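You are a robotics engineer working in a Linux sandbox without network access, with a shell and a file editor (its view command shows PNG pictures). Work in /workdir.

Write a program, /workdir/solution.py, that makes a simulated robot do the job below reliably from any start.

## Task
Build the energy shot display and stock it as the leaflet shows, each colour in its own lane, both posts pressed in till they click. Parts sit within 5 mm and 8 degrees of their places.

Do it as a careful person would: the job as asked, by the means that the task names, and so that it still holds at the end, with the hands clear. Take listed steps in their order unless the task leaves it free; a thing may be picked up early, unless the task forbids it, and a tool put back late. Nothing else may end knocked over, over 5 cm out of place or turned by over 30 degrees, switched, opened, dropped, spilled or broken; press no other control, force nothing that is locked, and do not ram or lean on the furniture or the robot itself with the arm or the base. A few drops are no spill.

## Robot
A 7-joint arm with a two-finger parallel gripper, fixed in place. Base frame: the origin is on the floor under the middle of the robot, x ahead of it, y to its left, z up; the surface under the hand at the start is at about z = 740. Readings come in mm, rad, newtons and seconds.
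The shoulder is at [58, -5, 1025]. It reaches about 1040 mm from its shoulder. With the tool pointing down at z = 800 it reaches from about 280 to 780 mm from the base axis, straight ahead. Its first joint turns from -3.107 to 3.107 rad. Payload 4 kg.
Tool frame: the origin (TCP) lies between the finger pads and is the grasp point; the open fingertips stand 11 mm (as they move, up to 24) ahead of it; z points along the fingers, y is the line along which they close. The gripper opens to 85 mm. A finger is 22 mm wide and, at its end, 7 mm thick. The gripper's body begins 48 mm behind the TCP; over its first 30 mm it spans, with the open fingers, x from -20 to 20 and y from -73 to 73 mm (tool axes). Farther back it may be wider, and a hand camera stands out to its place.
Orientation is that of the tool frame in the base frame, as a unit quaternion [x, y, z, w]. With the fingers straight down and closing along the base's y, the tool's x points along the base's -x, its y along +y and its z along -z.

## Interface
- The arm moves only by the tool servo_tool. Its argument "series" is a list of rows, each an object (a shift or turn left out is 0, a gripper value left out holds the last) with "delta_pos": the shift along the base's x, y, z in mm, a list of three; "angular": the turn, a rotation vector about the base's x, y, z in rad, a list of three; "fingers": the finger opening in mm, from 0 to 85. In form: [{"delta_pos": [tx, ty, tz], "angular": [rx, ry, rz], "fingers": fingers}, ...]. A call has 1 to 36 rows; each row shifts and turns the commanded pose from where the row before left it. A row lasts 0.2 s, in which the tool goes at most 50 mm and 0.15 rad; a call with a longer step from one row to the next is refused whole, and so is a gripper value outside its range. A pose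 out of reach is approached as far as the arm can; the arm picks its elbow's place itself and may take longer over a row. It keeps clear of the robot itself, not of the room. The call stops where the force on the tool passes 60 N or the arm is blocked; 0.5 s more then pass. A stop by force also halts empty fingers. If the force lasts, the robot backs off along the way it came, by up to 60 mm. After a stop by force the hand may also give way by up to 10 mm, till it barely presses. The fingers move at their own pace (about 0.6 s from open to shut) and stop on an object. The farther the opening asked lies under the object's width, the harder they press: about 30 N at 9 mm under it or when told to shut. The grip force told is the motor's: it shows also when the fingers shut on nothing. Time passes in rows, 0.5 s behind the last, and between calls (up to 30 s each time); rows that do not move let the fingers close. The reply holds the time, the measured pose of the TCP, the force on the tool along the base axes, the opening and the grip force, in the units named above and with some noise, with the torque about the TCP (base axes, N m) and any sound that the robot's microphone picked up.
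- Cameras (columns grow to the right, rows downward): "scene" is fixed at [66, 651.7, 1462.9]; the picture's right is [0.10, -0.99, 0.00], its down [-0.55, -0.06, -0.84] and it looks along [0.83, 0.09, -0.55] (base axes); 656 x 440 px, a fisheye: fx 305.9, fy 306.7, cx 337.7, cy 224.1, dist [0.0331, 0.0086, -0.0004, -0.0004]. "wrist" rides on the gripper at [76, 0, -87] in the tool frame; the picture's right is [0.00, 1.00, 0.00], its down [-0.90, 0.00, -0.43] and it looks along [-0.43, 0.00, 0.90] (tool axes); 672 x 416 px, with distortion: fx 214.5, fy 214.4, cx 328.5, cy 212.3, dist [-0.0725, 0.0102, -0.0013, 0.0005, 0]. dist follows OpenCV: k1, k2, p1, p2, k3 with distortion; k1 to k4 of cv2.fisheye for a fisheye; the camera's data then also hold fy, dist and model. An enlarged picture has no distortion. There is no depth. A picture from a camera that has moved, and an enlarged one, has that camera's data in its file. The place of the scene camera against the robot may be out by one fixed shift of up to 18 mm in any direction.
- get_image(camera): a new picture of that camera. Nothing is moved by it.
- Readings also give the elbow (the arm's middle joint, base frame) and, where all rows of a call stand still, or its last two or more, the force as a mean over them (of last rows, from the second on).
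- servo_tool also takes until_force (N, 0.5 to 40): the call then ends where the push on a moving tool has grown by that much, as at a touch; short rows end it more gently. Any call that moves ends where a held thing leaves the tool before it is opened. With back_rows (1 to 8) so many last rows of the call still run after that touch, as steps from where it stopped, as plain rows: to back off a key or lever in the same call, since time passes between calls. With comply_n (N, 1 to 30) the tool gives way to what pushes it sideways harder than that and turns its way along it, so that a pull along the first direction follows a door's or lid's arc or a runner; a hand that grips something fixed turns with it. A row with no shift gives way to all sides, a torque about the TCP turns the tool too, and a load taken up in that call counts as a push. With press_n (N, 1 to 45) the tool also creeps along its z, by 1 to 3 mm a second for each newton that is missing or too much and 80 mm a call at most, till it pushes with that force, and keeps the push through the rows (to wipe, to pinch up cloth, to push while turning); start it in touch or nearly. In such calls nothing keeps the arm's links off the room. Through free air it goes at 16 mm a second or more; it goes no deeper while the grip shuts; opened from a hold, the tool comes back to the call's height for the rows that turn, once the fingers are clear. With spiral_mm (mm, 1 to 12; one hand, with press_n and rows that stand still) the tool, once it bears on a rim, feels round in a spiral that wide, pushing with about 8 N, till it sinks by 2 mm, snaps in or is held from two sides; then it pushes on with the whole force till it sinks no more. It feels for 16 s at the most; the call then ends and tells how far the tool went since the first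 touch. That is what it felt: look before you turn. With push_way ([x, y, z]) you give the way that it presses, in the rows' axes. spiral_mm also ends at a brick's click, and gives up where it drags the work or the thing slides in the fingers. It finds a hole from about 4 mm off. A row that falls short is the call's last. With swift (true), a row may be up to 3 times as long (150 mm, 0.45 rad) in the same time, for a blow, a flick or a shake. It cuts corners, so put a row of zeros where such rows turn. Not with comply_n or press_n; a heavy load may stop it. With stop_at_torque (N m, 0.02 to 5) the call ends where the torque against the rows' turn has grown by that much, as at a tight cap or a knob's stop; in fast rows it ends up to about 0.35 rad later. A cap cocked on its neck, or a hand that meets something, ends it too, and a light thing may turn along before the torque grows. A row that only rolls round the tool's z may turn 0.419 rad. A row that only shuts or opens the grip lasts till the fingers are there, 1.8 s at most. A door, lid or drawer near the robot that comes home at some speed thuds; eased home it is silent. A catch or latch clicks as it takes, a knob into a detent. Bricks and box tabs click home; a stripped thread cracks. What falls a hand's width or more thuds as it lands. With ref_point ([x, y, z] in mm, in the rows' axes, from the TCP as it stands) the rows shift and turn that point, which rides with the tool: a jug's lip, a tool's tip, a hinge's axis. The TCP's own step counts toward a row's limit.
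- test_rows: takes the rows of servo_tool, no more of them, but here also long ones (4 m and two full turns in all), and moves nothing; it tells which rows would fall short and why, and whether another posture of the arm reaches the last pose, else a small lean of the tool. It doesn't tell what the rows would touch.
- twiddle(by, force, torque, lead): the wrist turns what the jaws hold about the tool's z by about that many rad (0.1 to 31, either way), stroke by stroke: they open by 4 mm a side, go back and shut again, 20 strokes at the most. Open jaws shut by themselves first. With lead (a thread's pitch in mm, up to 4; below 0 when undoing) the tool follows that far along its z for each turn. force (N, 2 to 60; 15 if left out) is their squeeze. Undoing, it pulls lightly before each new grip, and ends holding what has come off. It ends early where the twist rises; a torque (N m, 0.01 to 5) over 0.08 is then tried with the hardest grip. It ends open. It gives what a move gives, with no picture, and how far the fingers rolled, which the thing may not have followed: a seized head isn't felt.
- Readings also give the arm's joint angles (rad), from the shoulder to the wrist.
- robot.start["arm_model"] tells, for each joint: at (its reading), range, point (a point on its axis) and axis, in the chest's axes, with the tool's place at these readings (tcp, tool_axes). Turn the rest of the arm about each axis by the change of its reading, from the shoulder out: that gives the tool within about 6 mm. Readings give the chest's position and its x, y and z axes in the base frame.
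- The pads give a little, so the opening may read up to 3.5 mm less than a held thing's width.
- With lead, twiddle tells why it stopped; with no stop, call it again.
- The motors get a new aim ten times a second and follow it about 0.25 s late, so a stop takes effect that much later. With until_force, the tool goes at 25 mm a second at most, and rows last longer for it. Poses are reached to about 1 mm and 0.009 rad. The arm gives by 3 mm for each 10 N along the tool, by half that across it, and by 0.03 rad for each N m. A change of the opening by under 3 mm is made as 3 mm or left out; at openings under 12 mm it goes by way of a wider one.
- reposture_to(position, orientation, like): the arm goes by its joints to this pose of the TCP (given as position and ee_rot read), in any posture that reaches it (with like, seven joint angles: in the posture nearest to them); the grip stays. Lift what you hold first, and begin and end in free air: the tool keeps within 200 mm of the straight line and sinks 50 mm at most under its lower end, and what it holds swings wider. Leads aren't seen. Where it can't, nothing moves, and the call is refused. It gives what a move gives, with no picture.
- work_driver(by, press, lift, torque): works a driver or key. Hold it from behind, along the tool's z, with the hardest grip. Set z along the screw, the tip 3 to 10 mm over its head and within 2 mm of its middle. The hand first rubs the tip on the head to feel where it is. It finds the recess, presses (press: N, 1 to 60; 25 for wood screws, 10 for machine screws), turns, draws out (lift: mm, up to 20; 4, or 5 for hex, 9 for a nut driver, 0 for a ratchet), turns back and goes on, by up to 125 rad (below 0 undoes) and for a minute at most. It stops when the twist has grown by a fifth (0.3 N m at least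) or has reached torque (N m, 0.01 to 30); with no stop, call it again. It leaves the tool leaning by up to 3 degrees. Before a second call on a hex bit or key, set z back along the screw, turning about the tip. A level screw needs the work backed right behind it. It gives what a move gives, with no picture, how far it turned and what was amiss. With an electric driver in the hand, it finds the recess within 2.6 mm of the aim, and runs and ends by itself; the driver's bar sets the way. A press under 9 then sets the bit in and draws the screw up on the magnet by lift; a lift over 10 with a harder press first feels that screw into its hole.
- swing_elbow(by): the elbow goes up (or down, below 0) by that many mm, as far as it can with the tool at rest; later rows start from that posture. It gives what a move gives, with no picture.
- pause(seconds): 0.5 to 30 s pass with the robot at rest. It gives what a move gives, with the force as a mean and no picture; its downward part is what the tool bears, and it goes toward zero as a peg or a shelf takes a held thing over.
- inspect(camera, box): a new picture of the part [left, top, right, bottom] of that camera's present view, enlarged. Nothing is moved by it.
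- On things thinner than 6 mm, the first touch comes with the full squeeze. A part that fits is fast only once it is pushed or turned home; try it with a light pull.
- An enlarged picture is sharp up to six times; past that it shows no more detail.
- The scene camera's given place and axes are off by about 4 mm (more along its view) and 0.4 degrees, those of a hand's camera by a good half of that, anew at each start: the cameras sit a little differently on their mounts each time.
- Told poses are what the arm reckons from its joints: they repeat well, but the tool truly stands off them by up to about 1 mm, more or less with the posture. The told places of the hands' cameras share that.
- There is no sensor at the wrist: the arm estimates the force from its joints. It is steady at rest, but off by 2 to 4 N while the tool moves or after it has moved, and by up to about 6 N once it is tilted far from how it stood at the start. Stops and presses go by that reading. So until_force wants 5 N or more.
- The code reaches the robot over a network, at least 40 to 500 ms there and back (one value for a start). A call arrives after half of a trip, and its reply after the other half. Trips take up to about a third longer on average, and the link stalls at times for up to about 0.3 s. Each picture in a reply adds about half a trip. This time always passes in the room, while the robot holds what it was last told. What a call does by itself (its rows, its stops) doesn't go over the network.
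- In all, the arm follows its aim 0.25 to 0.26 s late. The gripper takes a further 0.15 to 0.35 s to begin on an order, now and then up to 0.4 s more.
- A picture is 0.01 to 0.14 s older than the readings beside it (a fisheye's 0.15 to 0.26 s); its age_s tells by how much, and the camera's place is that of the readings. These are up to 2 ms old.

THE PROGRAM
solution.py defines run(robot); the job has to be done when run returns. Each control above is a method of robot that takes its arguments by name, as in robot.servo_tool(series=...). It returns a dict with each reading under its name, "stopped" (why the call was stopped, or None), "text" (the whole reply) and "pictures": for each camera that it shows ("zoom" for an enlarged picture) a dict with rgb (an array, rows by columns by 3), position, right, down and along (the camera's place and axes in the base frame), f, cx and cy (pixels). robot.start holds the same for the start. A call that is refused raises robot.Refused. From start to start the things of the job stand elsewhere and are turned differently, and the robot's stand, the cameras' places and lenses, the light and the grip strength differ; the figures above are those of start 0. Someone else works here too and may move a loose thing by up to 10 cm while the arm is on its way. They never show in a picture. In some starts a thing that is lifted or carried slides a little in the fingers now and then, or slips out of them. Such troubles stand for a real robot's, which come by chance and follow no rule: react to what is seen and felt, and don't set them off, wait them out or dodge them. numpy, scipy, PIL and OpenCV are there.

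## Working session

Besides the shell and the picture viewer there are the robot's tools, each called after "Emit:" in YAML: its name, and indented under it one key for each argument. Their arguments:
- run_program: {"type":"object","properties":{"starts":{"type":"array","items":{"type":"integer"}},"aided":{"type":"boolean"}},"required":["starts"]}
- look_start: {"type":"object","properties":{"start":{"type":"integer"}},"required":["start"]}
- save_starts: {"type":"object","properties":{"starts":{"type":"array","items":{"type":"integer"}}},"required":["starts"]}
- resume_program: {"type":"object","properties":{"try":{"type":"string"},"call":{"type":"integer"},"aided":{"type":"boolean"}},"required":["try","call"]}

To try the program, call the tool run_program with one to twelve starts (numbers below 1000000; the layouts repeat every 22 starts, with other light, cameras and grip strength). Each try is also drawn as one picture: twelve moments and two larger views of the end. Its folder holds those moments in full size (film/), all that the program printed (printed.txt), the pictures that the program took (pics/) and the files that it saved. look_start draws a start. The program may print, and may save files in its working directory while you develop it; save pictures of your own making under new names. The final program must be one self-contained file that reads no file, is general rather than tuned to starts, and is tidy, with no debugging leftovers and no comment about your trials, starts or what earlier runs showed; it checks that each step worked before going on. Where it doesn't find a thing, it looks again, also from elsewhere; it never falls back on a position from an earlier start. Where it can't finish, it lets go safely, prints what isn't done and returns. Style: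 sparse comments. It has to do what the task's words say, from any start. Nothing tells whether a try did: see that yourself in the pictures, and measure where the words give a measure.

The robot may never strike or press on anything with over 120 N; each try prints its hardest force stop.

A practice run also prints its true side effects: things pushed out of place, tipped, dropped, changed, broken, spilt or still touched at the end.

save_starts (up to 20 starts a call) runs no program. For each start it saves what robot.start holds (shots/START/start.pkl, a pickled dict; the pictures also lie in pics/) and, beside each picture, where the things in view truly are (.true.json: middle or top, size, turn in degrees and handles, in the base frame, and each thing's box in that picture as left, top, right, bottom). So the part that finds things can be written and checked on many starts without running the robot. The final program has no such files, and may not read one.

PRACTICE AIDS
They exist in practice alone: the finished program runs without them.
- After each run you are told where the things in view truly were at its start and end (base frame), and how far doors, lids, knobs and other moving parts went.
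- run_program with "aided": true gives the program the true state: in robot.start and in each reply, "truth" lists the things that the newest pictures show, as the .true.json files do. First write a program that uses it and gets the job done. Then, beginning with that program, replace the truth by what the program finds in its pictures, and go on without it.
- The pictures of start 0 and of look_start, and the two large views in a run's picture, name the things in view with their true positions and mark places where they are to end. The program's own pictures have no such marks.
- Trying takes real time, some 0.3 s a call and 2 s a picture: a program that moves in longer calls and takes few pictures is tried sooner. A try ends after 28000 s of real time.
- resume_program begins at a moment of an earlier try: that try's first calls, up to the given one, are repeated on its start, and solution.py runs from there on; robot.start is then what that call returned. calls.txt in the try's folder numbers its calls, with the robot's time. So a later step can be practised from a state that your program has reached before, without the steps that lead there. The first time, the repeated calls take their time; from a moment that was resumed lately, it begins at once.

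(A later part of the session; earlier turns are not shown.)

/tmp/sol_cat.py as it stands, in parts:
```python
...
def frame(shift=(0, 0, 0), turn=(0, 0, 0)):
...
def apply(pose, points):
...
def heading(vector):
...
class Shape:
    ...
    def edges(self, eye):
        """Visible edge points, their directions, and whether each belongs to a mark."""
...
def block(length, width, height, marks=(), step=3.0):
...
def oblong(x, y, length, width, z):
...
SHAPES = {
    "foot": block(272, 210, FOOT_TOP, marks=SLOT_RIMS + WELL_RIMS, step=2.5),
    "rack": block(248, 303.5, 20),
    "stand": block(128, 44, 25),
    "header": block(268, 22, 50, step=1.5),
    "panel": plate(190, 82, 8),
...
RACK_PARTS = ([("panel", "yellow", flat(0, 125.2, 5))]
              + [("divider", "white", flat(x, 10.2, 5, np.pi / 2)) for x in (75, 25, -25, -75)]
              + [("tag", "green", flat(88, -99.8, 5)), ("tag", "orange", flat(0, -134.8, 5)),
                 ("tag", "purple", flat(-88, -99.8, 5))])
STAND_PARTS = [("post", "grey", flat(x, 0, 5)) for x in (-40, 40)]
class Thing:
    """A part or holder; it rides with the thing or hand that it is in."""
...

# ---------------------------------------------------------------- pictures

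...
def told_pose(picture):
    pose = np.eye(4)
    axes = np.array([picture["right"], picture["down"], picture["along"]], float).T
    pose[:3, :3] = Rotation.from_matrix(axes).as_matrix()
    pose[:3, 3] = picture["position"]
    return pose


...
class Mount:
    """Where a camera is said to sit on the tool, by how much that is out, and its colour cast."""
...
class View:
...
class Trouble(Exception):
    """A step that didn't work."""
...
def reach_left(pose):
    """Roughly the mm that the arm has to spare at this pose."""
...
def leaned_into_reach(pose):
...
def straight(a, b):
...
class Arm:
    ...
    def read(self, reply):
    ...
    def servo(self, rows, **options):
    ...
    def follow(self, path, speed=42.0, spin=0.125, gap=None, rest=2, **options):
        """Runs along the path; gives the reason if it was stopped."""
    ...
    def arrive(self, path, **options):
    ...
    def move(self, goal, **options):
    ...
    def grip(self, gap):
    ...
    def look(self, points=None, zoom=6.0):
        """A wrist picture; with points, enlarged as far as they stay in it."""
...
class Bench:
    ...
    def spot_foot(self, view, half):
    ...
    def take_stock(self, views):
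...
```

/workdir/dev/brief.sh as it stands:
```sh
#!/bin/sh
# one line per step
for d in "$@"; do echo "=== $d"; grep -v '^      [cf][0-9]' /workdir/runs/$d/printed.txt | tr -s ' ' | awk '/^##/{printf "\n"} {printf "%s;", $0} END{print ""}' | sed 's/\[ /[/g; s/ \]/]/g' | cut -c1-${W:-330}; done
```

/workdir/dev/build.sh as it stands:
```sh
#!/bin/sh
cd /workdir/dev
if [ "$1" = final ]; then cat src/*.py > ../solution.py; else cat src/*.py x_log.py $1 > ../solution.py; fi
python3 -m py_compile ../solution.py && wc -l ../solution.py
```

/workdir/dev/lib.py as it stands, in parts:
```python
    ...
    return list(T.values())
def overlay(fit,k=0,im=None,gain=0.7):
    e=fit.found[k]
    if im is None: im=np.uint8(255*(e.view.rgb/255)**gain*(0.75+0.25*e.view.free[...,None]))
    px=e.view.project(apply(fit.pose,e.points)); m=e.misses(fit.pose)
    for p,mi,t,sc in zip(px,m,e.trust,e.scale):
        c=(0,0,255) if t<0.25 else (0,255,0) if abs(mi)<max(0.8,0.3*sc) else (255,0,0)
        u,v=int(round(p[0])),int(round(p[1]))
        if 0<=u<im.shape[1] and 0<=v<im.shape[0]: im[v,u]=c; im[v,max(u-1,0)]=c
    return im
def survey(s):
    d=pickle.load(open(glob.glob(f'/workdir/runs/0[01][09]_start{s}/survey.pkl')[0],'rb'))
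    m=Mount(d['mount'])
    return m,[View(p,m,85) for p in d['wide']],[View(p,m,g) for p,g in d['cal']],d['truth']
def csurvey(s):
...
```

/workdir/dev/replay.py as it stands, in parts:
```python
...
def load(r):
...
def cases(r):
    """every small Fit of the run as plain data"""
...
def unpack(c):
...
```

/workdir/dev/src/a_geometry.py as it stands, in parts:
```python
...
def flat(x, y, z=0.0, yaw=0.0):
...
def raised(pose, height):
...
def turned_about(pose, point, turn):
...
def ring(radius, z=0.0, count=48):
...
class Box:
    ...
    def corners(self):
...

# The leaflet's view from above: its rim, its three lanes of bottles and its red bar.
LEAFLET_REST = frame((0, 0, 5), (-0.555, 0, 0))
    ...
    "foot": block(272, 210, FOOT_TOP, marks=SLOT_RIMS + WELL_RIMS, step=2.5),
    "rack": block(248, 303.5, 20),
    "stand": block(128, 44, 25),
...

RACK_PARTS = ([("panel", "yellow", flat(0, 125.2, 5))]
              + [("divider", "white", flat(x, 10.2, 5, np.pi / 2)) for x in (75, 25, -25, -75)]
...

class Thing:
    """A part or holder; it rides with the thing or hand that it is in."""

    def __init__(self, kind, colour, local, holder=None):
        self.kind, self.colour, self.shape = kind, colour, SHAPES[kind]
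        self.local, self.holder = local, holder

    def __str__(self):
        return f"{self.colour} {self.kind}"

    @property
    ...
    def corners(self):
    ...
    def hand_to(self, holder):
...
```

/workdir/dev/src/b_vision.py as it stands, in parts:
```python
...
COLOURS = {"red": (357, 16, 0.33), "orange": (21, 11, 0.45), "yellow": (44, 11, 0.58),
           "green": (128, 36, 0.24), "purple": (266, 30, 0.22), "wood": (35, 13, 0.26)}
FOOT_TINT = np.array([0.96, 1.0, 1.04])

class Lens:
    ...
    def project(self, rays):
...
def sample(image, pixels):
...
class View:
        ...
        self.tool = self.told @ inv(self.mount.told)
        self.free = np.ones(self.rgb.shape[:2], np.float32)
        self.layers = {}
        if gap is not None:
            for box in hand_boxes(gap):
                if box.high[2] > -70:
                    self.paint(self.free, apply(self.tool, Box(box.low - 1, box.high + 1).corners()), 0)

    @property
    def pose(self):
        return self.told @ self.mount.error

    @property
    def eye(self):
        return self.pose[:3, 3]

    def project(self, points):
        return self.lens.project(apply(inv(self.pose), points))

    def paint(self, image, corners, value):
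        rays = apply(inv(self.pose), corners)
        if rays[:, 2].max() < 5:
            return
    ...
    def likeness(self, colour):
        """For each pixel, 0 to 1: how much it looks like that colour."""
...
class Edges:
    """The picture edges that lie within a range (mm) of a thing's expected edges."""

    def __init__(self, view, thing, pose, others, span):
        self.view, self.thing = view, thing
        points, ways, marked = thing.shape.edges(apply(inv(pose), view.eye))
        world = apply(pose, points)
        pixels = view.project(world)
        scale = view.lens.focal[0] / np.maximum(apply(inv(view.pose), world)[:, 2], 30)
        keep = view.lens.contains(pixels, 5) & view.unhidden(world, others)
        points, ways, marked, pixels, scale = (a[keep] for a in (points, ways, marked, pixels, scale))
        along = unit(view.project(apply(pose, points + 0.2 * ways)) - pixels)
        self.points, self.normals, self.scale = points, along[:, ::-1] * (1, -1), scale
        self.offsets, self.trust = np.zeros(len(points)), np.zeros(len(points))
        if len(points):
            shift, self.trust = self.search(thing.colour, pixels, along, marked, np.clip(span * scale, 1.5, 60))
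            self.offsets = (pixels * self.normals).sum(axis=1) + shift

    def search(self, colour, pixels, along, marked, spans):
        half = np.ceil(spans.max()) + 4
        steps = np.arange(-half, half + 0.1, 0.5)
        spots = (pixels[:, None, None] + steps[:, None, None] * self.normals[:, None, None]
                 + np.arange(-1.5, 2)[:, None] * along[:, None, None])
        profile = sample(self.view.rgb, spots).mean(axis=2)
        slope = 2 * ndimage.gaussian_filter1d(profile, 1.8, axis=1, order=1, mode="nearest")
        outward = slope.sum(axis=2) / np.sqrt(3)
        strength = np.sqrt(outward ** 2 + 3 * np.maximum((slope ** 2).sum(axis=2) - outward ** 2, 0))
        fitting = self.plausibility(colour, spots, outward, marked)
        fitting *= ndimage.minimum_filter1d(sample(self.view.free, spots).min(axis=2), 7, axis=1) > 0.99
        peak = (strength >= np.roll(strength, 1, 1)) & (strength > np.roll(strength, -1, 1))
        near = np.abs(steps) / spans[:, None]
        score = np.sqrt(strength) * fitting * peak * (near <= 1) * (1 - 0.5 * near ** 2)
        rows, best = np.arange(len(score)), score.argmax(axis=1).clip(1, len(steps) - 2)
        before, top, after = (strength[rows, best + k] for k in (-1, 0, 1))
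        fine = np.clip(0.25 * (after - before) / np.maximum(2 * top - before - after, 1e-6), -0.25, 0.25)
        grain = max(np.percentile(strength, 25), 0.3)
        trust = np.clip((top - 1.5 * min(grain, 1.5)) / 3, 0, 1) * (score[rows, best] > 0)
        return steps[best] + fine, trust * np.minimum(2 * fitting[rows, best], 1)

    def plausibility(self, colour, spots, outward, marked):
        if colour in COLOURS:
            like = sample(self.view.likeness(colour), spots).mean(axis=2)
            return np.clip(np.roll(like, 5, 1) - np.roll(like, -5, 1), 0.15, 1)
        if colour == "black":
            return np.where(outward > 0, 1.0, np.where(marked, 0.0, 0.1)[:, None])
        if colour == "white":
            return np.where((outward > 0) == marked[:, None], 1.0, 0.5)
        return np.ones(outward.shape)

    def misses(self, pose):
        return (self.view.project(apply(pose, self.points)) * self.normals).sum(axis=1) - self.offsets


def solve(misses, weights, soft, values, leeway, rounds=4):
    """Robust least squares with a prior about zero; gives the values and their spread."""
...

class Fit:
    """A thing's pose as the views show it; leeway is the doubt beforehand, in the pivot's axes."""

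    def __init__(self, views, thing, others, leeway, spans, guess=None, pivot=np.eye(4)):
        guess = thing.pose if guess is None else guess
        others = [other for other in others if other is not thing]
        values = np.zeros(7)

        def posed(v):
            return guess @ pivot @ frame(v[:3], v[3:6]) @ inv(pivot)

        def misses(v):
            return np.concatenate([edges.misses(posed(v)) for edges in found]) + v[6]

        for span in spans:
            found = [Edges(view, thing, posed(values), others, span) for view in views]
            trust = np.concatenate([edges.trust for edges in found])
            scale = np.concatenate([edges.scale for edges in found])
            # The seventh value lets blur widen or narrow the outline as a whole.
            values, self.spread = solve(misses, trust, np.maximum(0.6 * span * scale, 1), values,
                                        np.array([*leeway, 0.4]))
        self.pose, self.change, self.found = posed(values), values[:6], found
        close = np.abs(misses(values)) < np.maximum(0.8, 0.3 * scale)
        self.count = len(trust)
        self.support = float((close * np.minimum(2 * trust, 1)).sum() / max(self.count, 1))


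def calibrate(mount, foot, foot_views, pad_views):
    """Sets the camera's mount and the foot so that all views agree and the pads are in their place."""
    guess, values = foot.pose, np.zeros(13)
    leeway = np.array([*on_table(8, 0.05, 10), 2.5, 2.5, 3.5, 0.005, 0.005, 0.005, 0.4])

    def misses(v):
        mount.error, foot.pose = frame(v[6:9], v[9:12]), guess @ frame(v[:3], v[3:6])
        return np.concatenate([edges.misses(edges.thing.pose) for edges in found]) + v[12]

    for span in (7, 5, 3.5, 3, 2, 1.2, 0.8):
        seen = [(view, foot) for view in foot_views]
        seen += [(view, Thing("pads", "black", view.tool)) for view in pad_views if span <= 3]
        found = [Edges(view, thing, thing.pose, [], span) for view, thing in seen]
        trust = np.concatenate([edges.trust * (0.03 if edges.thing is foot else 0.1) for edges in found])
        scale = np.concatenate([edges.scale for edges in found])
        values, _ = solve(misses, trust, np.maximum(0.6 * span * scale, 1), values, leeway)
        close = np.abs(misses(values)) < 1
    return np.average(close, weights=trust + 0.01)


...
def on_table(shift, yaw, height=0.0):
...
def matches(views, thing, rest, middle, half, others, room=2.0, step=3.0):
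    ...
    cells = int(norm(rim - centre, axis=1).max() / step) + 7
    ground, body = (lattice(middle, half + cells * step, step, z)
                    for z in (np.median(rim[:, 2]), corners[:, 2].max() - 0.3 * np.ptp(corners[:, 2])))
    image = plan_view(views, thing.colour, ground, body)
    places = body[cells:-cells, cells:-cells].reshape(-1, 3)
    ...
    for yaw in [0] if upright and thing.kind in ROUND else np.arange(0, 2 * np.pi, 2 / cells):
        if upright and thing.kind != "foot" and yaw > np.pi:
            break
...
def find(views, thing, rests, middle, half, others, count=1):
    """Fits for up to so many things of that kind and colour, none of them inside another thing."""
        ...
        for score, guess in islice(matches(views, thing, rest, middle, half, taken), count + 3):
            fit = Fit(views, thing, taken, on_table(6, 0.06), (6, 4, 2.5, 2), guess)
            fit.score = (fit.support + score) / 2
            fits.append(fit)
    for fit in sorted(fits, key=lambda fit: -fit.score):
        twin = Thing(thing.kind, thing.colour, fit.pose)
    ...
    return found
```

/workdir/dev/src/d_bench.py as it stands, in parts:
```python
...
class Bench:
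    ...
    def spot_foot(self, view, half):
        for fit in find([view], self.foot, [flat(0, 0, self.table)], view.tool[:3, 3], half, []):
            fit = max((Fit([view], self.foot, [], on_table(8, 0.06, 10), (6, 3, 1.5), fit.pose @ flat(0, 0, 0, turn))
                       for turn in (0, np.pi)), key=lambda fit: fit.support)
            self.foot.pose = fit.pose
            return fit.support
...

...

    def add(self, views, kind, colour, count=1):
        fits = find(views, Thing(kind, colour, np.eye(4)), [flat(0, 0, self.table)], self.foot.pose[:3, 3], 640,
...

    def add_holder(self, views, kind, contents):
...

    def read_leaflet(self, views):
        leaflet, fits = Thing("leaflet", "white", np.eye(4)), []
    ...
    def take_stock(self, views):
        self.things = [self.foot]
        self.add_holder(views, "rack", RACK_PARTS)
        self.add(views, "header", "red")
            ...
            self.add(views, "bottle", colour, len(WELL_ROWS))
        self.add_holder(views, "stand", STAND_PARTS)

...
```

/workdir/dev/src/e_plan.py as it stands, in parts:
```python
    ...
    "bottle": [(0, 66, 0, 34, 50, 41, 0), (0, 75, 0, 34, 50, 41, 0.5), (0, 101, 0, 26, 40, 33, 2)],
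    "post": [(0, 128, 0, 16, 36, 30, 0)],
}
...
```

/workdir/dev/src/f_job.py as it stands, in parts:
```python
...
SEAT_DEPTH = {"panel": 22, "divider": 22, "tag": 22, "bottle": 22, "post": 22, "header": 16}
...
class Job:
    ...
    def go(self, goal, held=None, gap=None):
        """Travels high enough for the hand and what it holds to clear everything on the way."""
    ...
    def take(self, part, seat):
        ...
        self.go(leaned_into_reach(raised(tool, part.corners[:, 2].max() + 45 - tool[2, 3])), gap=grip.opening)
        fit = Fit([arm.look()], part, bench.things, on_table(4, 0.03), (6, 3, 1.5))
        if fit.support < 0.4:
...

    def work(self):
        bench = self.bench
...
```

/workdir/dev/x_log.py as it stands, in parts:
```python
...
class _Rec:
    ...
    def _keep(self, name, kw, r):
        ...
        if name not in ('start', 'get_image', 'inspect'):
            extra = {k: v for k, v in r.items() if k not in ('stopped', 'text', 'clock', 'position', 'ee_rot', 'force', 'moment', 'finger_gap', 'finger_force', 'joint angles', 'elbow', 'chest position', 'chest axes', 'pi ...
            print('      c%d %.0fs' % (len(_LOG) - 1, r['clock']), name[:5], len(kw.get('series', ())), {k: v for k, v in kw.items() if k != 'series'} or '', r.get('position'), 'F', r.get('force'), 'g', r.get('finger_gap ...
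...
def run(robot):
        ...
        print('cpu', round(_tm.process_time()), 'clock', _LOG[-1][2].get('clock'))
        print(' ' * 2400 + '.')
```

View /workdir/v/m.png

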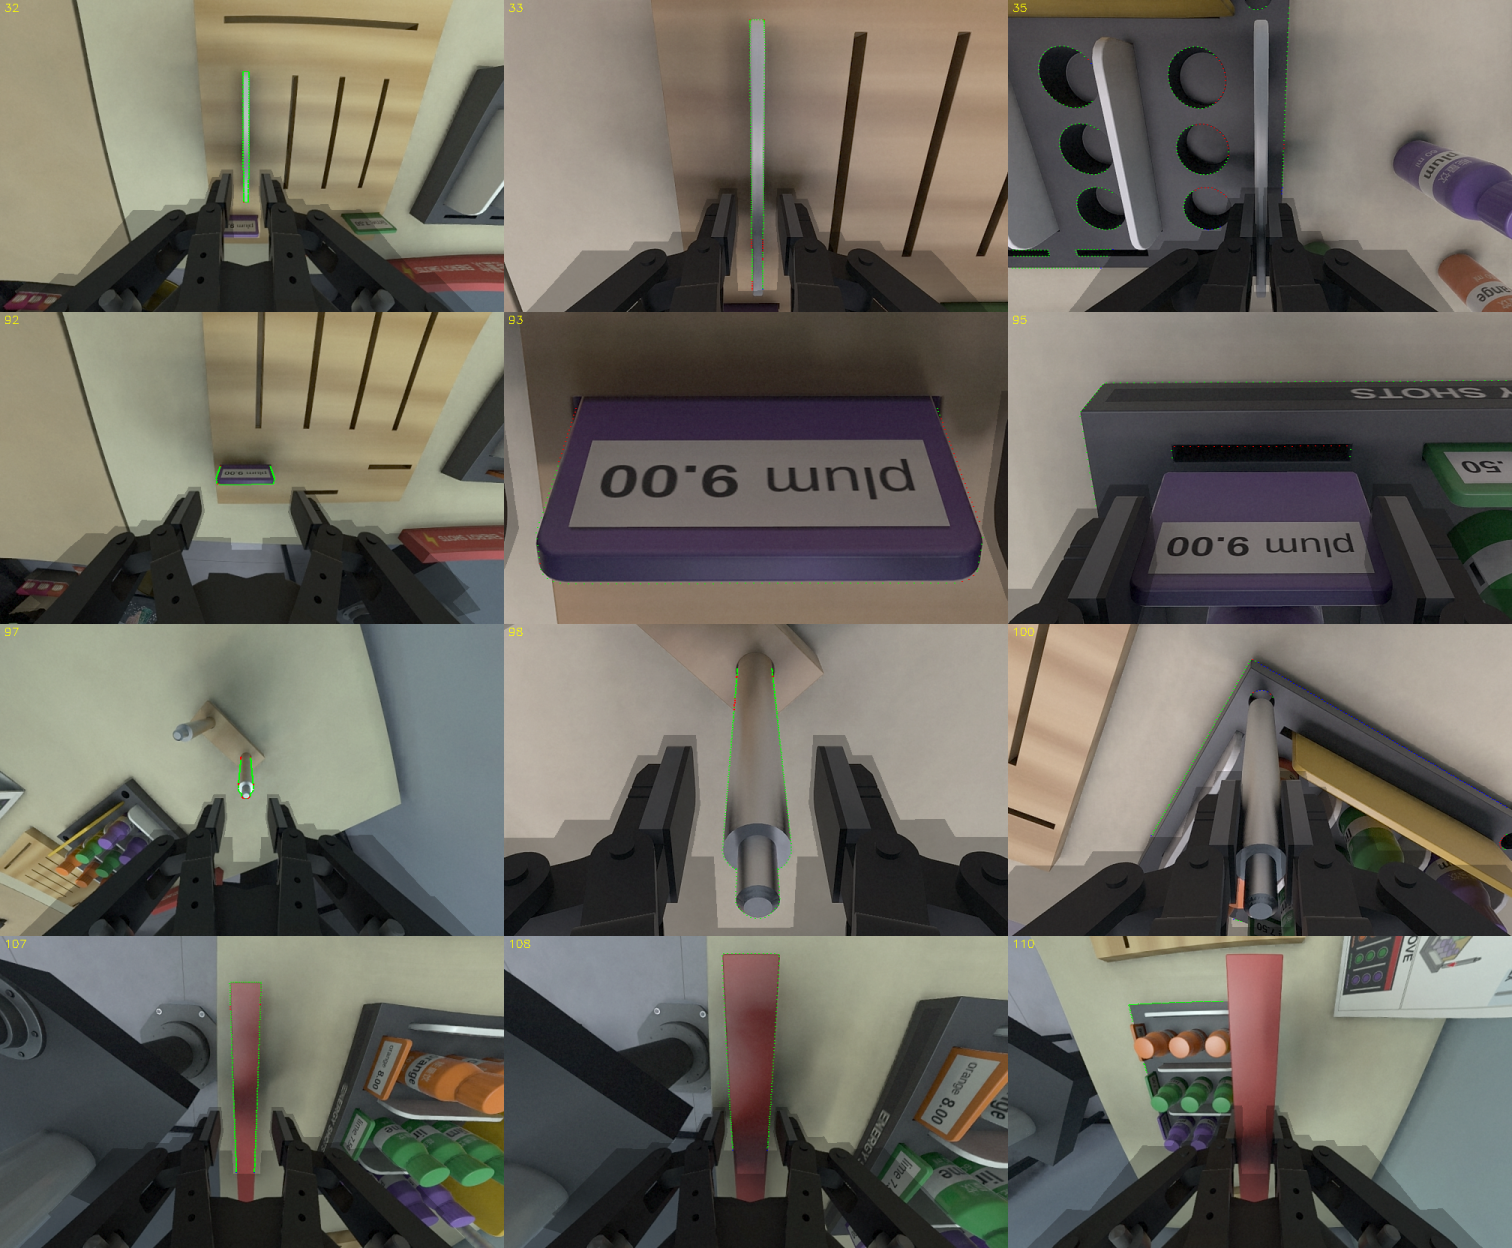

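```bash
cd /workdir/dev && python3 - <<'E'
p='src/b_vision.py'; s=open(p).read()
s=s.replace('''    def search(self, colour, pixels''','''    @property
    def weights(self):
        """Points along one straight edge share their errors, so together they count as a few."""
        sectors = np.int32(np.round(heading(self.normals.T) * 8 / np.pi)) % 16
        return self.trust / (1 + np.bincount(sectors, self.trust, 16)[sectors] / 12)

    def search(self, colour, pixels''')
a=s.index('class Fit:'); b=s.index('def calibrate(')
s=s[:a]+'''class Fit:
    """A thing's pose as the views show it; leeway is the doubt beforehand, in the pivot's axes."""

    def __init__(self, views, thing, others, leeway, spans, guess=None, pivot=np.eye(4), riders=()):
        guess = thing.pose if guess is None else guess
        members = [(thing, np.eye(4))] + [(rider, rider.local) for rider in riders]
        values = np.zeros(7)

        def posed(v):
            return guess @ pivot @ frame(v[:3], v[3:6]) @ inv(pivot)

        def misses(v):
            pose = posed(v)
            return np.concatenate([edges.misses(pose @ local) for edges, local in found]) + v[6]

        for span in spans:
            found = [(Edges(view, member, posed(values) @ local, [t for t in others if t is not member], span), local)
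                     for view in views for member, local in members]
            trust, weights, scale = np.hstack([(e.trust, e.weights, e.scale) for e, _ in found])
            # The seventh value lets blur widen or narrow the outline as a whole.
            values, self.spread = solve(misses, weights, np.maximum(0.6 * span * scale, 1), values,
                                        np.array([*leeway, 0.4]))
        self.pose, self.change, self.found = posed(values), values[:6], found
        close = (np.abs(misses(values)) < np.maximum(0.8, 0.3 * scale)) * np.minimum(2 * trust, 1)
        self.count = len(trust)
        self.support = float(close.sum() / max(self.count, 1))


'''+s[b:]
open(p,'w').write(s)
p='lib.py'; s=open(p).read()
a=s.index('def overlay'); b=s.index('def survey')
s=s[:a]+'''def overlay(fit,k=0,im=None,gain=0.7):
  for e,local in fit.found:
    if e.view is not fit.found[k][0].view: continue
    if im is None: im=np.uint8(255*(e.view.rgb/255)**gain*(0.75+0.25*e.view.free[...,None]))
    px=e.view.project(apply(fit.pose@local,e.points)); m=e.misses(fit.pose@local)
    for p,mi,t,sc in zip(px,m,e.trust,e.scale):
        c=(0,0,255) if t<0.25 else (0,255,0) if abs(mi)<max(0.8,0.3*sc) else (255,0,0)
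        u,v=int(round(p[0])),int(round(p[1]))
        if 0<=u<im.shape[1] and 0<=v<im.shape[0]: im[max(v-1,0):v+1,max(u-1,0):u+1]=c
  return im
'''+s[b:]
open(p,'w').write(s)
E
cat > t_rack.py <<'E'
import lib,replay
from lib import *
res={}
for s in (0,1,3,4,5):
  C=replay.cases('012:%d'%s)
  for i in (32,33,87,92):
    V,th,O=replay.unpack(C[i]); rack=[t for t in O if t.kind=='rack'][0]
    marks=[apply(l,oblong(0,0,SHAPES[k].size[0]+3,6.4,15)) for k,c,l in RACK_PARTS]
    rack.shape=block(248,303.5,20,marks=marks,step=2)
    f=Fit(V,rack,O+[th],on_table(3,0.02,3),(3,2,1.5)); e=f.found[0][0]
    m=-e.misses(f.pose)
    # outward miss in mm per side of each slot
    print(s,i,round(f.support,2),f.change[:3])
    for j,(k,c,l) in enumerate(RACK_PARTS):
        p=apply(inv(l),e.points); L=SHAPES[k].size[0]/2+1.5
        on=(abs(p[:,0])<L+.01)&(abs(p[:,1])<3.21)&(e.trust>0.4)
        for name,sel,d in (('x+',p[:,0]>L-.01,(1,0,0)),('x-',p[:,0]<-L+.01,(-1,0,0)),('y+',p[:,1]>3.19,(0,1,0)),('y-',p[:,1]<-3.19,(0,-1,0))):
            q=on&sel
            if q.any():
                W=apply(f.pose,e.points[q]); g=((V[0].project(W+(f.pose@l)[:3,:3]@d)-V[0].project(W))*e.normals[q]).sum(1)
                res.setdefault((j,name),[]).append(np.median(m[q]/g))
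for j in range(8): print(j,{n:(round(np.median(res[j,n]),2),len(res[j,n])) for n in('x+','x-','y+','y-') if (j,n) in res})
E
python3 t_rack.py 2>&1 | sed 's/np.float64//g'
```

```text
0 32 0.62 [-0.48  0.27  0.71]
0 33 0.66 [-0.09 -0.43  0.41]
0 87 0.73 [-0.45  0.07  0.14]
0 92 0.71 [-0.14 -0.08  0.67]
1 32 0.76 [ 0.42 -0.65 -0.31]
1 33 0.67 [ 1.   -1.63 -0.13]
1 87 0.74 [ 0.57 -0.87  0.07]
1 92 0.76 [ 0.86 -0.72 -0.07]
3 32 0.74 [ 0.7  -0.54  0.29]
3 33 0.66 [ 1.09 -1.1   0.28]
3 87 0.74 [ 0.56 -0.39 -0.14]
3 92 0.74 [ 0.83 -0.22  0.39]
4 32 0.86 [-0.03  0.36  0.27]
4 33 0.65 [ 0.2  -0.02  0.13]
4 87 0.82 [-0.14  0.02 -0.41]
4 92 0.88 [-0.21  0.62  0.16]
5 32 0.74 [-0.44 -0.34  0.07]
5 33 0.66 [-0.27 -1.06 -0.02]
5 87 0.74 [-0.6  -0.38 -0.52]
5 92 0.74 [-0.52 -0.18  0.17]
0 {'x+': ((-0.42), 1), 'y+': ((-0.11), 1), 'y-': ((-0.06), 1)}
1 {'x-': ((-0.45), 1), 'y+': ((-0.1), 4), 'y-': ((-0.08), 3)}
2 {'x+': ((-0.45), 1), 'x-': ((-0.08), 1), 'y+': ((-0.01), 3), 'y-': ((-0.13), 3)}
3 {'x+': ((-0.44), 1), 'x-': ((-0.08), 1), 'y+': ((-0.16), 6), 'y-': ((-0.12), 8)}
4 {'x-': ((-0.27), 3), 'y+': ((-0.18), 3), 'y-': ((-0.12), 4)}
5 {'x+': ((-0.48), 1), 'x-': ((-0.45), 1), 'y+': ((-0.06), 1), 'y-': ((-0.1), 1)}
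6 {'x+': ((-0.42), 1), 'x-': ((-0.5), 1), 'y+': ((-0.26), 2), 'y-': ((-0.32), 2)}
7 {}
```

```bash
cd /workdir/dev && python3 - <<'E'
p='src/b_vision.py'; s=open(p).read()
a=s.index('    def plausibility('); b=s.index('    def misses(self, pose)')
s=s[:a]+'''    def plausibility(self, colour, spots, outward, marked):
        if colour in COLOURS:
            like = sample(self.view.likeness(colour), spots).mean(axis=2)
            outline = np.clip(np.roll(like, 5, 1) - np.roll(like, -5, 1), 0.15, 1)
        else:
            outline = np.where(outward > 0, *SHADES[colour])
        return np.where(marked[:, None], outward > 0, outline)

'''+s[b:]
s=s.replace('''FOOT_TINT =''','''# how likely it is that the background is lighter, and darker
SHADES = {"black": (1.0, 0.1), "grey": (1.0, 1.0), "white": (0.5, 1.0)}
FOOT_TINT =''')
open(p,'w').write(s)
p='src/a_geometry.py'; s=open(p).read()
a=s.index('RACK_PARTS = '); b=s.index('\n\nclass Thing')
parts=s[a:b]; s=s[:a].rstrip()+'\n'+s[b:]
s=s.replace("# The leaflet's view from above", parts+'''RACK_RIMS = [apply(place, oblong(0, 0, {"panel": 192.2, "divider": 132.2, "tag": 58.2}[kind], 6.2, 15))
             for kind, _, place in RACK_PARTS]

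# The leaflet's view from above''')
s=s.replace('block(248, 303.5, 20)','block(248, 303.5, 20, marks=RACK_RIMS, step=2.5)')
open(p,'w').write(s)
p='src/f_job.py'; s=open(p).read()
a=s.index('        fit = Fit([arm.look()], part, bench.things, on_table(4'); b=s.index('    def work(')
s=s[:a]+'''        view, holder = arm.look(), part.holder
        if holder:
            riders = [t for t in bench.things if t.holder is holder]
            holder.pose = Fit([view], holder, bench.things, on_table(4, 0.02), (6, 3, 1.5), riders=riders).pose
        fit = Fit([view], part, bench.things, on_table(0.5, 0.01) if holder else on_table(4, 0.03), (6, 3, 1.5))
        if fit.support < 0.4:
            raise Trouble("it isn't where it was")
        part.pose = fit.pose
        tool = part.pose @ grip.tool
        arm.move(leaned_into_reach(raised(tool, part.corners[:, 2].max() + 32 - tool[2, 3])))
        arm.move(tool, speed=5, until_force=10)
        arm.grip(max(grip.width - 10, 0))
        if not -4.5 < arm.gap - grip.width < 2:
            raise Trouble("the fingers didn't get it")
        part.hand_to(arm)
        shift = (part.local @ grip.tool)[:3, 3] * (1, 0, 1)
        part.local = frame(shift) @ inv(grip.tool)
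        print("   held", shift.round(2))
        arm.move(raised(arm.aim, 30), speed=6, rest=0)
        arm.look(part.corners)
        return plan

    def put(self, part, plan, mouth):
        arm, bench, foot = self.arm, self.bench, self.bench.foot

        def tool(height, offset=np.eye(4)):
            return raised(foot.pose @ mouth, height) @ offset @ inv(part.local)

        def off():
            return (inv(foot.pose @ mouth) @ part.pose)[:3, 3].round(2)

        self.go(leaned_into_reach(tool(max(115 - mouth[2, 3], 30))), part)
        view = arm.look()
        if arm.gap < plan.grip.width - 4.2:
            print("   LOST")
            part.hand_to(foot)
            part.local = raised(mouth, -20)
            arm.grip(85)
            arm.look()
            return
        foot.pose = Fit([view], foot, bench.things, on_table(3, 0.02), (4, 2, 1)).pose
        hover = 30 if part.kind == "post" else 18
        arm.arrive([leaned_into_reach(tool(h)) for h in np.linspace(max(110 - mouth[2, 3], 25), hover, 12)], speed=20)
        arm.look(part.corners)
        view = arm.look(np.vstack([part.corners, apply(foot.pose @ mouth, ring(40))]))
        foot.pose = Fit([view], foot, bench.things, on_table(1, 0.005), (2, 1, 0.6), pivot=mouth).pose
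        fit = Fit([view], part, bench.things, (1, 0.3, 0, 0, 0.015, 0), (2, 1, 0.6), pivot=inv(part.local))
        before = off()
        part.pose = fit.pose
        print("   watch", off() - before, round(fit.support, 2))
        depth = SEAT_DEPTH[part.kind]
        path = [tool(10), tool(-depth - 6)]
        if part.kind in ("panel", "divider"):
            half = part.shape.size[0] / 2

            def tipped(side, height, shift):
                return tool(height, turned_about(flat(side * shift, 0), (side * half, 0, 0), (0, side * 4 / half, 0)))

            side = max((-1, 1), key=lambda side: reach_left(tipped(side, 0, 0)))
            path = [tipped(side, *stage) for stage in ((8, -2.5), (-3, -2.5), (-5, 1.5), (-10, 1.2))] + [tool(-12), path[1]]
        arm.move(path[0], speed=5)
        path = [p for a, b in zip(path, path[1:]) for p in straight(a, b)]
        for _ in range(4):
            before = arm.pose[2, 3]
            stopped = arm.follow([p for p in path if p[2, 3] < before - 0.5], speed=2, until_force=8)
            print("   down", off(), bool(stopped))
            if not stopped or before - arm.pose[2, 3] < 0.7 or off()[2] < 2.5 - depth:
                break
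        if off()[2] > -10:
            arm.look(part.corners)
            arm.servo([{}] * 10, press_n=8, spiral_mm=4)
            print("   spiral", off(), bool(arm.reply["stopped"]))
        if part.kind == "post":
            for force in (16, 26, 36, 45):
                arm.servo([{}] * 6, press_n=force)
                print("   press", force, off(), arm.reply.get("heard"))
                if arm.reply.get("heard"):
                    break
        part.hand_to(foot)
        part.local = raised(mouth, -depth)
        arm.grip(plan.grip.release)
        arm.move(leaned_into_reach(raised(arm.aim, part.corners[:, 2].max() + 40 - arm.aim[2, 3])), speed=15)
        fit = Fit([arm.look(part.corners)], part, bench.things, (1, 1, 5, 0.02, 0.02, 0.01), (5, 3, 1.5, 0.8))
        print("   seen", fit.change[:3].round(2), round(fit.support, 2))

'''+s[b:]
open(p,'w').write(s)
p='src/e_plan.py'; s=open(p).read()
s=s.replace('"post": [(0, 128, 0, 16, 36, 30, 0)]','"post": [(0, 106, 0, 16, 36, 30, 0), (0, 128, 0, 16, 36, 30, 1.5)]')
open(p,'w').write(s)
E
sed -i 's/k.startswith(("joints allow", "stopped in"))/k.lstrip().startswith(("joints allow", "stopped in"))/' x_log.py; grep -n "joints allow" x_log.py | cut -c1-20; cp things.pkl things_old.pkl; python3 t_stock.py | cut -c1-14,62-; python3 t_plan.py
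```

```text
18:            extra
22 0.97 2 4 {'4 [0.96, 0.93, 0.84, 0.86] 24
23 0.98 4 4 {'4 [0.88, 0.9, 0.84, 0.63] 23
24 1.0 2 4 {'o [0.83, 0.65, 0.87, 0.8] 22
not every wood
25 0.98 2 3 {}
26 1.0 2 3 {'o [0.94, 0.94, 0.74, 0.88] 21
27 0.98 1 3 {'4 [0.79, 0.9, 0.83, 0.82] 20
28 0.88 6 3 {'4 [0.88, 0.9, 0.82, 0.94] 21
29 0.99 4 4 {'4 [0.96, 0.95, 0.88, 0.89] 22
30 1.0 5 4 {'o [0.84, 0.99, 0.9, 0.8] 24
31 0.95 6 4 {'4 [0.94, 0.99, 0.8, 0.92] 23
32 1.0 5 4 {'o [0.83, 0.88, 0.74, 0.82] 24
33 1.0 2 4 {'o [0.94, 0.99, 0.86, 0.82] 23
34 1.0 6 4 {'o [0.89, 0.94, 0.82, 0.82] 23
35 0.99 7 4 {'4 [0.96, 0.96, 0.81, 0.9] 23
36 0.99 4 4 {'4 [0.91, 0.93, 0.91, 0.74] 23
37 0.99 1 4 {'4 [0.9, 0.91, 0.88, 0.84] 21
38 0.97 3 3 {'4 [0.93, 0.94, 0.85, 0.86] 18
39 0.93 6 3 {'4 [0.98, 0.97, 0.91, 0.78] 18
40 0.99 5 3 {'4 [0.79, 0.77, 0.59, 0.7] 19
41 0.97 3 3 {'4 [0.89, 0.85, 0.9, 0.86] 18
Still running in the background as job /tmp/bash_jobs.1000/05b62dafcffc (pid 3390).
```

```bash
cd /workdir/dev && python3 - <<'E'
p='src/b_vision.py'; s=open(p).read()
a=s.index('class Fit:'); b=s.index('            trust, weights, scale')
s=s[:a]+'''class Fit:
    """A thing's pose as the views show it; leeway is the doubt beforehand, in the pivot's axes.

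    The parts in the rack or the stand count as its own outline.
    """

    def __init__(self, views, thing, others, leeway, spans, guess=None, pivot=np.eye(4)):
        guess = thing.pose if guess is None else guess
        trial = Thing(thing.kind, thing.colour, guess)
        riders = [Thing(t.kind, t.colour, t.local, trial) for t in others if t.holder is thing]
        scene = [trial] + riders + [t for t in others if thing not in (t, t.holder)]
        members = [(trial, np.eye(4))] + [(rider, rider.local) for rider in riders if thing.kind != "foot"]
        values = np.zeros(7)

        def posed(v):
            return guess @ pivot @ frame(v[:3], v[3:6]) @ inv(pivot)

        def misses(v):
            pose = posed(v)
            return np.concatenate([edges.misses(pose @ local) for edges, local in found]) + v[6]

        for span in spans:
            trial.pose = posed(values)
            found = [(Edges(view, member, [t for t in scene if t is not member], span), local)
                     for view in views for member, local in members]
'''+s[b:]
s=s.replace('''    def __init__(self, view, thing, pose, others, span):
        self.view, self.thing = view, thing
''','''    def __init__(self, view, thing, others, span):
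        self.view, self.thing, pose = view, thing, thing.pose
''')
s=s.replace('Edges(view, thing, thing.pose, [], span)','Edges(view, thing, [], span)')
s=s.replace('''        if upright and thing.kind != "foot" and yaw > np.pi:''','''        if upright and not thing.shape.marks and yaw > np.pi:''')
s=s.replace('''            fit = Fit(views, thing, taken, on_table(6, 0.06), (6, 4, 2.5, 2), guess)
            fit.score = (fit.support + score) / 2
            fits.append(fit)
''','''            for turn in (0, np.pi) if thing.shape.marks else (0,):
                fit = Fit(views, thing, others, on_table(6, 0.06), (6, 4, 2.5, 2), guess @ flat(0, 0, 0, turn))
                fit.score = (fit.support + score) / 2
                fits.append(fit)
''')
open(p,'w').write(s)
p='src/d_bench.py'; s=open(p).read()
a=s.index('    def add(self'); b=s.index('    def read_leaflet')
s=s[:a]+'''    def add(self, views, kind, colour, count=1, contents=()):
        thing = Thing(kind, colour, np.eye(4))
        parts = [Thing(*content, thing) for content in contents]
        fits = find(views, thing, [flat(0, 0, self.table)], self.foot.pose[:3, 3], 640, self.things + parts, count)
        print("     ", kind, [(round(f.score, 2), round(f.support, 2)) for f in fits])
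        if len(fits) < count or fits[-1].score < 0.38:
            raise Trouble(f"not every {thing} is to be seen")
        thing.pose = fits[0].pose
        self.things += [thing] + parts + [Thing(kind, colour, fit.pose) for fit in fits[1:]]

'''+s[b:]
s=s.replace('self.add_holder(views, "rack", RACK_PARTS)','self.add(views, "rack", "wood", contents=RACK_PARTS)').replace('self.add_holder(views, "stand", STAND_PARTS)','self.add(views, "stand", "wood", contents=STAND_PARTS)')
s=s.replace('''            fit = max((Fit([view], self.foot, [], on_table(8, 0.06, 10), (6, 3, 1.5), fit.pose @ flat(0, 0, 0, turn))
                       for turn in (0, np.pi)), key=lambda fit: fit.support)
''','''            fit = Fit([view], self.foot, [], on_table(8, 0.06, 10), (6, 3, 1.5), fit.pose)
''')
open(p,'w').write(s)
E
sleep 200; cat /tmp/bash_jobs.1000/05b62dafcffc/stdout | tail -n 20 | cut -c1-170;  tail -n 3 /tmp/bash_jobs.1000/05b62dafcffc/stderr
```

```text
22 464  p0.5/1 d1.1 d1.1 d1.1 d1.7 b0.2 b0.2 b0.2 b1.3 b1.7/1 b1.3 b1.2 b1.2 b1.2 t1.6 t1.7 t2.0 p0.2 p0.3 h0.4 8
23 623  p2.0/-5 d1.0 d1.1 d2.3/2 d3.2/4 b0.2 b0.2 b0.5/1 b1.3 b1.6 b1.8/2 b1.2 b1.5 b2.5/3 t1.1 t1.8/1 t3.3/1 p0.2 p0.3 h0.4 8
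24 479  p1.0/-2 d1.0 d1.0 d1.0 d1.0 b0.2 b0.2 b0.2 b1.3 b1.8/1 b1.4 b2.3/3 b1.3 b2.0/2 t2.0 t2.2 t1.9 p0.2 p0.2 h0.5 8
25 487  p0.5 d0.5 d0.5 d0.5 d0.5 b0.5 b0.5 b0.5 b0.5 b0.5 b0.5 b0.5 b0.5 b0.5 t0.5 t0.5 t0.5 p0.5 p0.5 h0.5 0
26 518  p2.2/-6 d1.0 d1.0 d1.3 d2.2/2 b0.2 b0.3 b0.2 b1.3 b1.7/1 b1.3 b1.2 b2.4/3 b1.3 t1.8 t2.0 t2.3 p0.2 p0.3 h0.4 8
27 454  p1.2/-3 d1.2 d1.2 d1.2 d1.8/1 b0.1 b0.1 b0.1 b1.3 b1.5 b1.3 b1.3 b1.2 b1.7/2 t1.2 t1.2 t1.2 p0.2 p0.2 h0.5 8
28 587  p0.1 d1.2 d1.2 d1.2 d2.6 b0.0 b0.2 b0.0 b1.3 b1.8 b1.3 b1.3 b1.5/1 b1.3 t1.2 t1.2 t1.2 p0.2 p0.7/2 h2.4/6 8
29 448  p0.2 d1.0 d1.0 d1.0 d1.1 b0.6/-1 b0.2 b0.2 b1.3 b1.5 b1.2 b2.3/3 b1.9/2 b1.2 t1.1 t1.1 t1.1 p0.3 p0.3 h0.7 8
30 528  p2.9/-7 d1.0 d1.0 d1.6/1 d2.7/3 b0.2 b0.2 b0.2 b1.3 b1.8/1 b1.3 b2.8/4 b2.3/3 b1.3 t1.9 t2.1 t2.3 p0.2 p0.3 h0.4 10
31 517  p1.4/-3 d1.1 d1.0 d1.3 d2.5/2 b0.3 b0.2 b0.2 b1.3 b1.7/1 b1.7 b1.2 b1.6/2 b1.6/2 t1.8 t2.0 t2.3 p0.2 p0.3 h0.5 8
32 527  p1.1/-2 d1.0 d1.0 d1.0 d1.6 b0.2 b0.3 b0.2 b1.4 b1.8/1 b1.3 b3.0/5 b1.3 b2.8/4 t2.0 t2.3 t2.2 p0.3 p0.2 h0.5 9
33 439  p0.3 d1.0 d1.0 d1.0 d1.0 b0.2 b0.2 b0.2 b1.3 b1.8/1 b1.3 b1.3 b1.6/2 b1.5/1 t2.3 t1.9 t1.7 p0.3 p0.2 h0.4 9
34 494  pXXX d1.0 d1.0 d1.0 d1.0 b0.2 b0.2 b0.2 b1.3 b1.7/1 b1.8/1 b1.2 b1.2 b2.5/3 t1.7 t1.8 t2.2 p0.2 p0.3 h0.4 10
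35 471  p0.6 d1.2 d1.2 d1.2 d2.1/1 b0.1 b0.2 b0.3 b1.2 b1.7 b1.3 b1.2 b2.3/3 b1.2 t1.2 t1.2 t1.2 p0.2 p0.2 h0.3 9
36 542  p3.7/7 d1.1 d1.1 d1.1 d1.6 b0.1 b0.1 b0.1 b1.2 b1.8/1 b1.3 b1.7/2 b1.7/2 b1.2 t1.3 t1.2 t1.3 p0.2 p0.4/1 h0.3 9
37 444  p0.1 d1.1 d1.2 d1.2 d1.2 b0.1 b0.0 b0.1 b1.2 b1.8/1 b1.3 b1.3 b2.4/3 b3.0/4 t1.2 t1.2 t1.2 p0.2 p0.2 h1.0/-2 10
38 655  p5.1/7 d1.1 d1.8/1 d2.9/3 dXXX b0.1 b0.1 b0.7/2 b1.2 b1.8/1 b2.7/3 b1.3 b3.2/5 b1.9/2 t1.3 t1.2 t4.4/-2 p0.2 p1.2/4 h0.9/2 9
39 620  p1.9/6 d1.1 d1.1 d1.5 d4.0/7 b0.3 b0.1 b0.4/1 b1.2 b1.9/2 b1.9/2 b1.2 b2.5/3 b1.2 t1.3 t1.3 t1.3 p0.2 p1.0/3 h0.9 8
40 462  p0.3 d1.0 d1.0 d1.0 d1.0 b0.2 b0.2 b0.3 b1.9/1 b1.8/1 b1.8/1 b2.3/3 b1.8/2 b2.2/2 t2.1 t2.2 t1.9 p0.3 p0.2 h1.1/-2 11
41 537  p1.6/-4 d1.1 d1.1 d2.5/2 d3.5/5 b0.1 b0.1 b0.1 b1.2 b1.7 b1.3 b1.6/1 b1.2 b1.7/2 t1.2 t1.2 t3.0/-2 p0.2 p0.2 h0.3 10
```

```bash
cd /workdir/dev && cat > t_stock.py <<'E'
import os; os.environ['OMP_NUM_THREADS']=os.environ['OPENBLAS_NUM_THREADS']='1'
from lib import *
import io,contextlib,multiprocessing as mp
cv2.setNumThreads(1)
def one(s):
    foot,W,C,T=csurvey(s); t=time.time()
    b=Bench(None)
    d=pickle.load(open(f'/workdir/shots/{s-22}/start.pkl','rb'))
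    TT=frame(d['position'],Rotation.from_quat(d['ee_rot']).as_rotvec())
    q=b.spot_foot(View(d['pictures']['wrist'],Mount(inv(TT)@told_pose(d['pictures']['wrist'])),85),500); e=norm(b.foot.pose[:3,3]-foot.pose[:3,3]); t1=time.time()-t
    b.foot=foot; b.table=foot.pose[2,3]; o=io.StringIO()
    with contextlib.redirect_stdout(o):
        try: b.take_stock(W)
        except Trouble as x: print(x)
    print(s,round(q,2),round(e),''.join(c[0] for c in b.lanes),len(b.things),' '.join(o.getvalue().replace('np.float64','').replace('(','').replace(')','').replace(',','').replace('0.','.').split()),round(time.time()-t),flush=True)
    return s,[(t.kind,t.colour,t.pose) for t in b.things]
pickle.dump(dict(mp.Pool(2).map(one,range(22,42),1)),open('things.pkl','wb'))
E
python3 t_stock.py
```

```text
22 0.97 2 ogp 24 rack [.87 .9] header [1.08 .89] bottle [.83 .8 .74 .78 .69 .68] bottle [.83 .78 .82 .79 .62 .78] bottle [.84 .72 .77 .62 .62 .6] stand [.96 .86] 24
23 0.98 4 ogp 24 rack [.78 .69] header [1.04 .87] bottle [.88 .76 .81 .74 .67 .72] bottle [.87 .81 .86 .72 .84 .81] bottle [.83 .8 .81 .82 .8 .78] stand [.82 .77] 24
24 1.0 2 ogp 24 rack [.74 .77] header [.99 .77] bottle [.86 .82 .8 .75 .74 .69] bottle [.81 .72 .77 .66 .75 .65] bottle [.75 .68 .74 .66 .71 .71] stand [.68 .8] 24
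25 0.98 2 ogp 24 rack [.64 .78] header [.87 .74] bottle [.75 .76 .74 .77 .71 .72] bottle [.88 .84 .86 .75 .84 .81] bottle [.71 .64 .69 .65 .65 .65] stand [.66 .78] 24
27 0.98 1 ogp 24 rack [.82 .85] header [1.1 .95] bottle [.85 .79 .83 .81 .75 .76] bottle [.84 .77 .82 .83 .78 .76] bottle [.92 .89 .85 .86 .69 .73] stand [.96 .84] 24
26 1.0 2 ogp 24 rack [.87 .91] header [1.05 .93] bottle [.87 .84 .81 .73 .78 .76] bottle [.83 .84 .83 .79 .72 .59] bottle [.9 .84 .76 .65 .49 .49] stand [.92 .83] 24
28 0.88 6 ogp 24 rack [.84 .85] header [.89 .85] bottle [.95 .91 .88 .83 .79 .72] bottle [.93 .89 .89 .88 .85 .84] bottle [.81 .8 .71 .68 .69 .74] stand [.97 .88] 24
29 0.99 4 ogp 24 rack [.89 .92] header [1.01 .92] bottle [.8 .76 .8 .79 .62 .54] bottle [.92 .9 .84 .85 .83 .77] bottle [.9 .79 .88 .82 .81 .81] stand [.97 .89] 25
30 0.65 6 ogp 24 rack [.85 .88] header [.97 .77] bottle [.93 .85 .87 .79 .81 .84] bottle [.87 .88 .84 .82 .83 .68] bottle [.8 .81 .71 .69 .7 .73] stand [.93 .88] 23
31 0.95 6 ogp 24 rack [.86 .91] header [.99 .79] bottle [.9 .83 .86 .78 .82 .74] bottle [.9 .88 .88 .83 .86 .88] bottle [.82 .82 .81 .75 .77 .79] stand [.94 .87] 24
32 1.0 5 ogp 24 rack [.83 .87] header [.82 .75] bottle [.89 .86 .87 .81 .85 .81] bottle [.89 .84 .83 .77 .81 .76] bottle [.82 .72 .75 .76 .64 .62] stand [.9 .8] 24
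33 1.0 2 ogp 24 rack [.87 .89] header [1.09 .94] bottle [.89 .79 .87 .83 .87 .87] bottle [.91 .86 .86 .86 .83 .77] bottle [.8 .72 .8 .8 .55 .68] stand [.94 .86] 24
34 1.0 6 ogp 24 rack [.88 .9] header [.97 .83] bottle [.86 .85 .86 .81 .84 .8] bottle [.87 .8 .85 .82 .82 .74] bottle [.83 .84 .77 .73 .76 .76] stand [.94 .84] 23
35 0.99 7 ogp 24 rack [.88 .92] header [1.06 .94] bottle [.89 .86 .88 .86 .83 .79] bottle [.95 .87 .88 .91 .83 .71] bottle [.89 .83 .8 .8 .77 .79] stand [.92 .88] 23
36 0.99 4 ogp 24 rack [.85 .91] header [.98 .85] bottle [.86 .85 .85 .77 .76 .75] bottle [.92 .82 .86 .85 .84 .83] bottle [.9 .81 .74 .65 .73 .67] stand [.89 .84] 28
37 0.99 1 ogp 24 rack [.88 .86] header [1.1 .92] bottle [.9 .88 .87 .79 .8 .78] bottle [.86 .79 .83 .86 .82 .81] bottle [.82 .81 .82 .78 .79 .81] stand [.98 .86] 28
38 0.97 3 ogp 24 rack [.87 .91] header [1.1 .98] bottle [.85 .86 .84 .83 .77 .77] bottle [.86 .89 .82 .78 .81 .76] bottle [.86 .81 .85 .78 .84 .8] stand [.92 .85] 28
39 0.93 6 ogp 24 rack [.89 .91] header [1.03 .93] bottle [.84 .84 .84 .76 .8 .75] bottle [.95 .87 .87 .86 .83 .85] bottle [.76 .69 .69 .69 .65 .62] stand [.95 .87] 29
40 0.99 5 ogp 24 rack [.8 .76] header [1.02 .8] bottle [.81 .78 .81 .74 .71 .69] bottle [.88 .87 .86 .77 .83 .8] bottle [.81 .8 .78 .74 .76 .74] stand [.77 .66] 29
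41 0.97 3 ogp 24 rack [.87 .88] header [.98 .82] bottle [.84 .83 .81 .82 .81 .77] bottle [.92 .93 .83 .86 .78 .68] bottle [.86 .86 .83 .74 .8 .79] stand [.9 .88] 27
```

```bash
cd /workdir/dev && python3 - <<'E'
p='src/f_job.py'; s=open(p).read()
s=s.replace("            riders = [t for t in bench.things if t.holder is holder]\n","").replace(", riders=riders","")
open(p,'w').write(s)
p='x_log.py'; s=open(p).read()
s=s.replace("' ' * 2400","' ' * 2500")
open(p,'w').write(s)
E
./build.sh
```

```text
1195 ../solution.py
```

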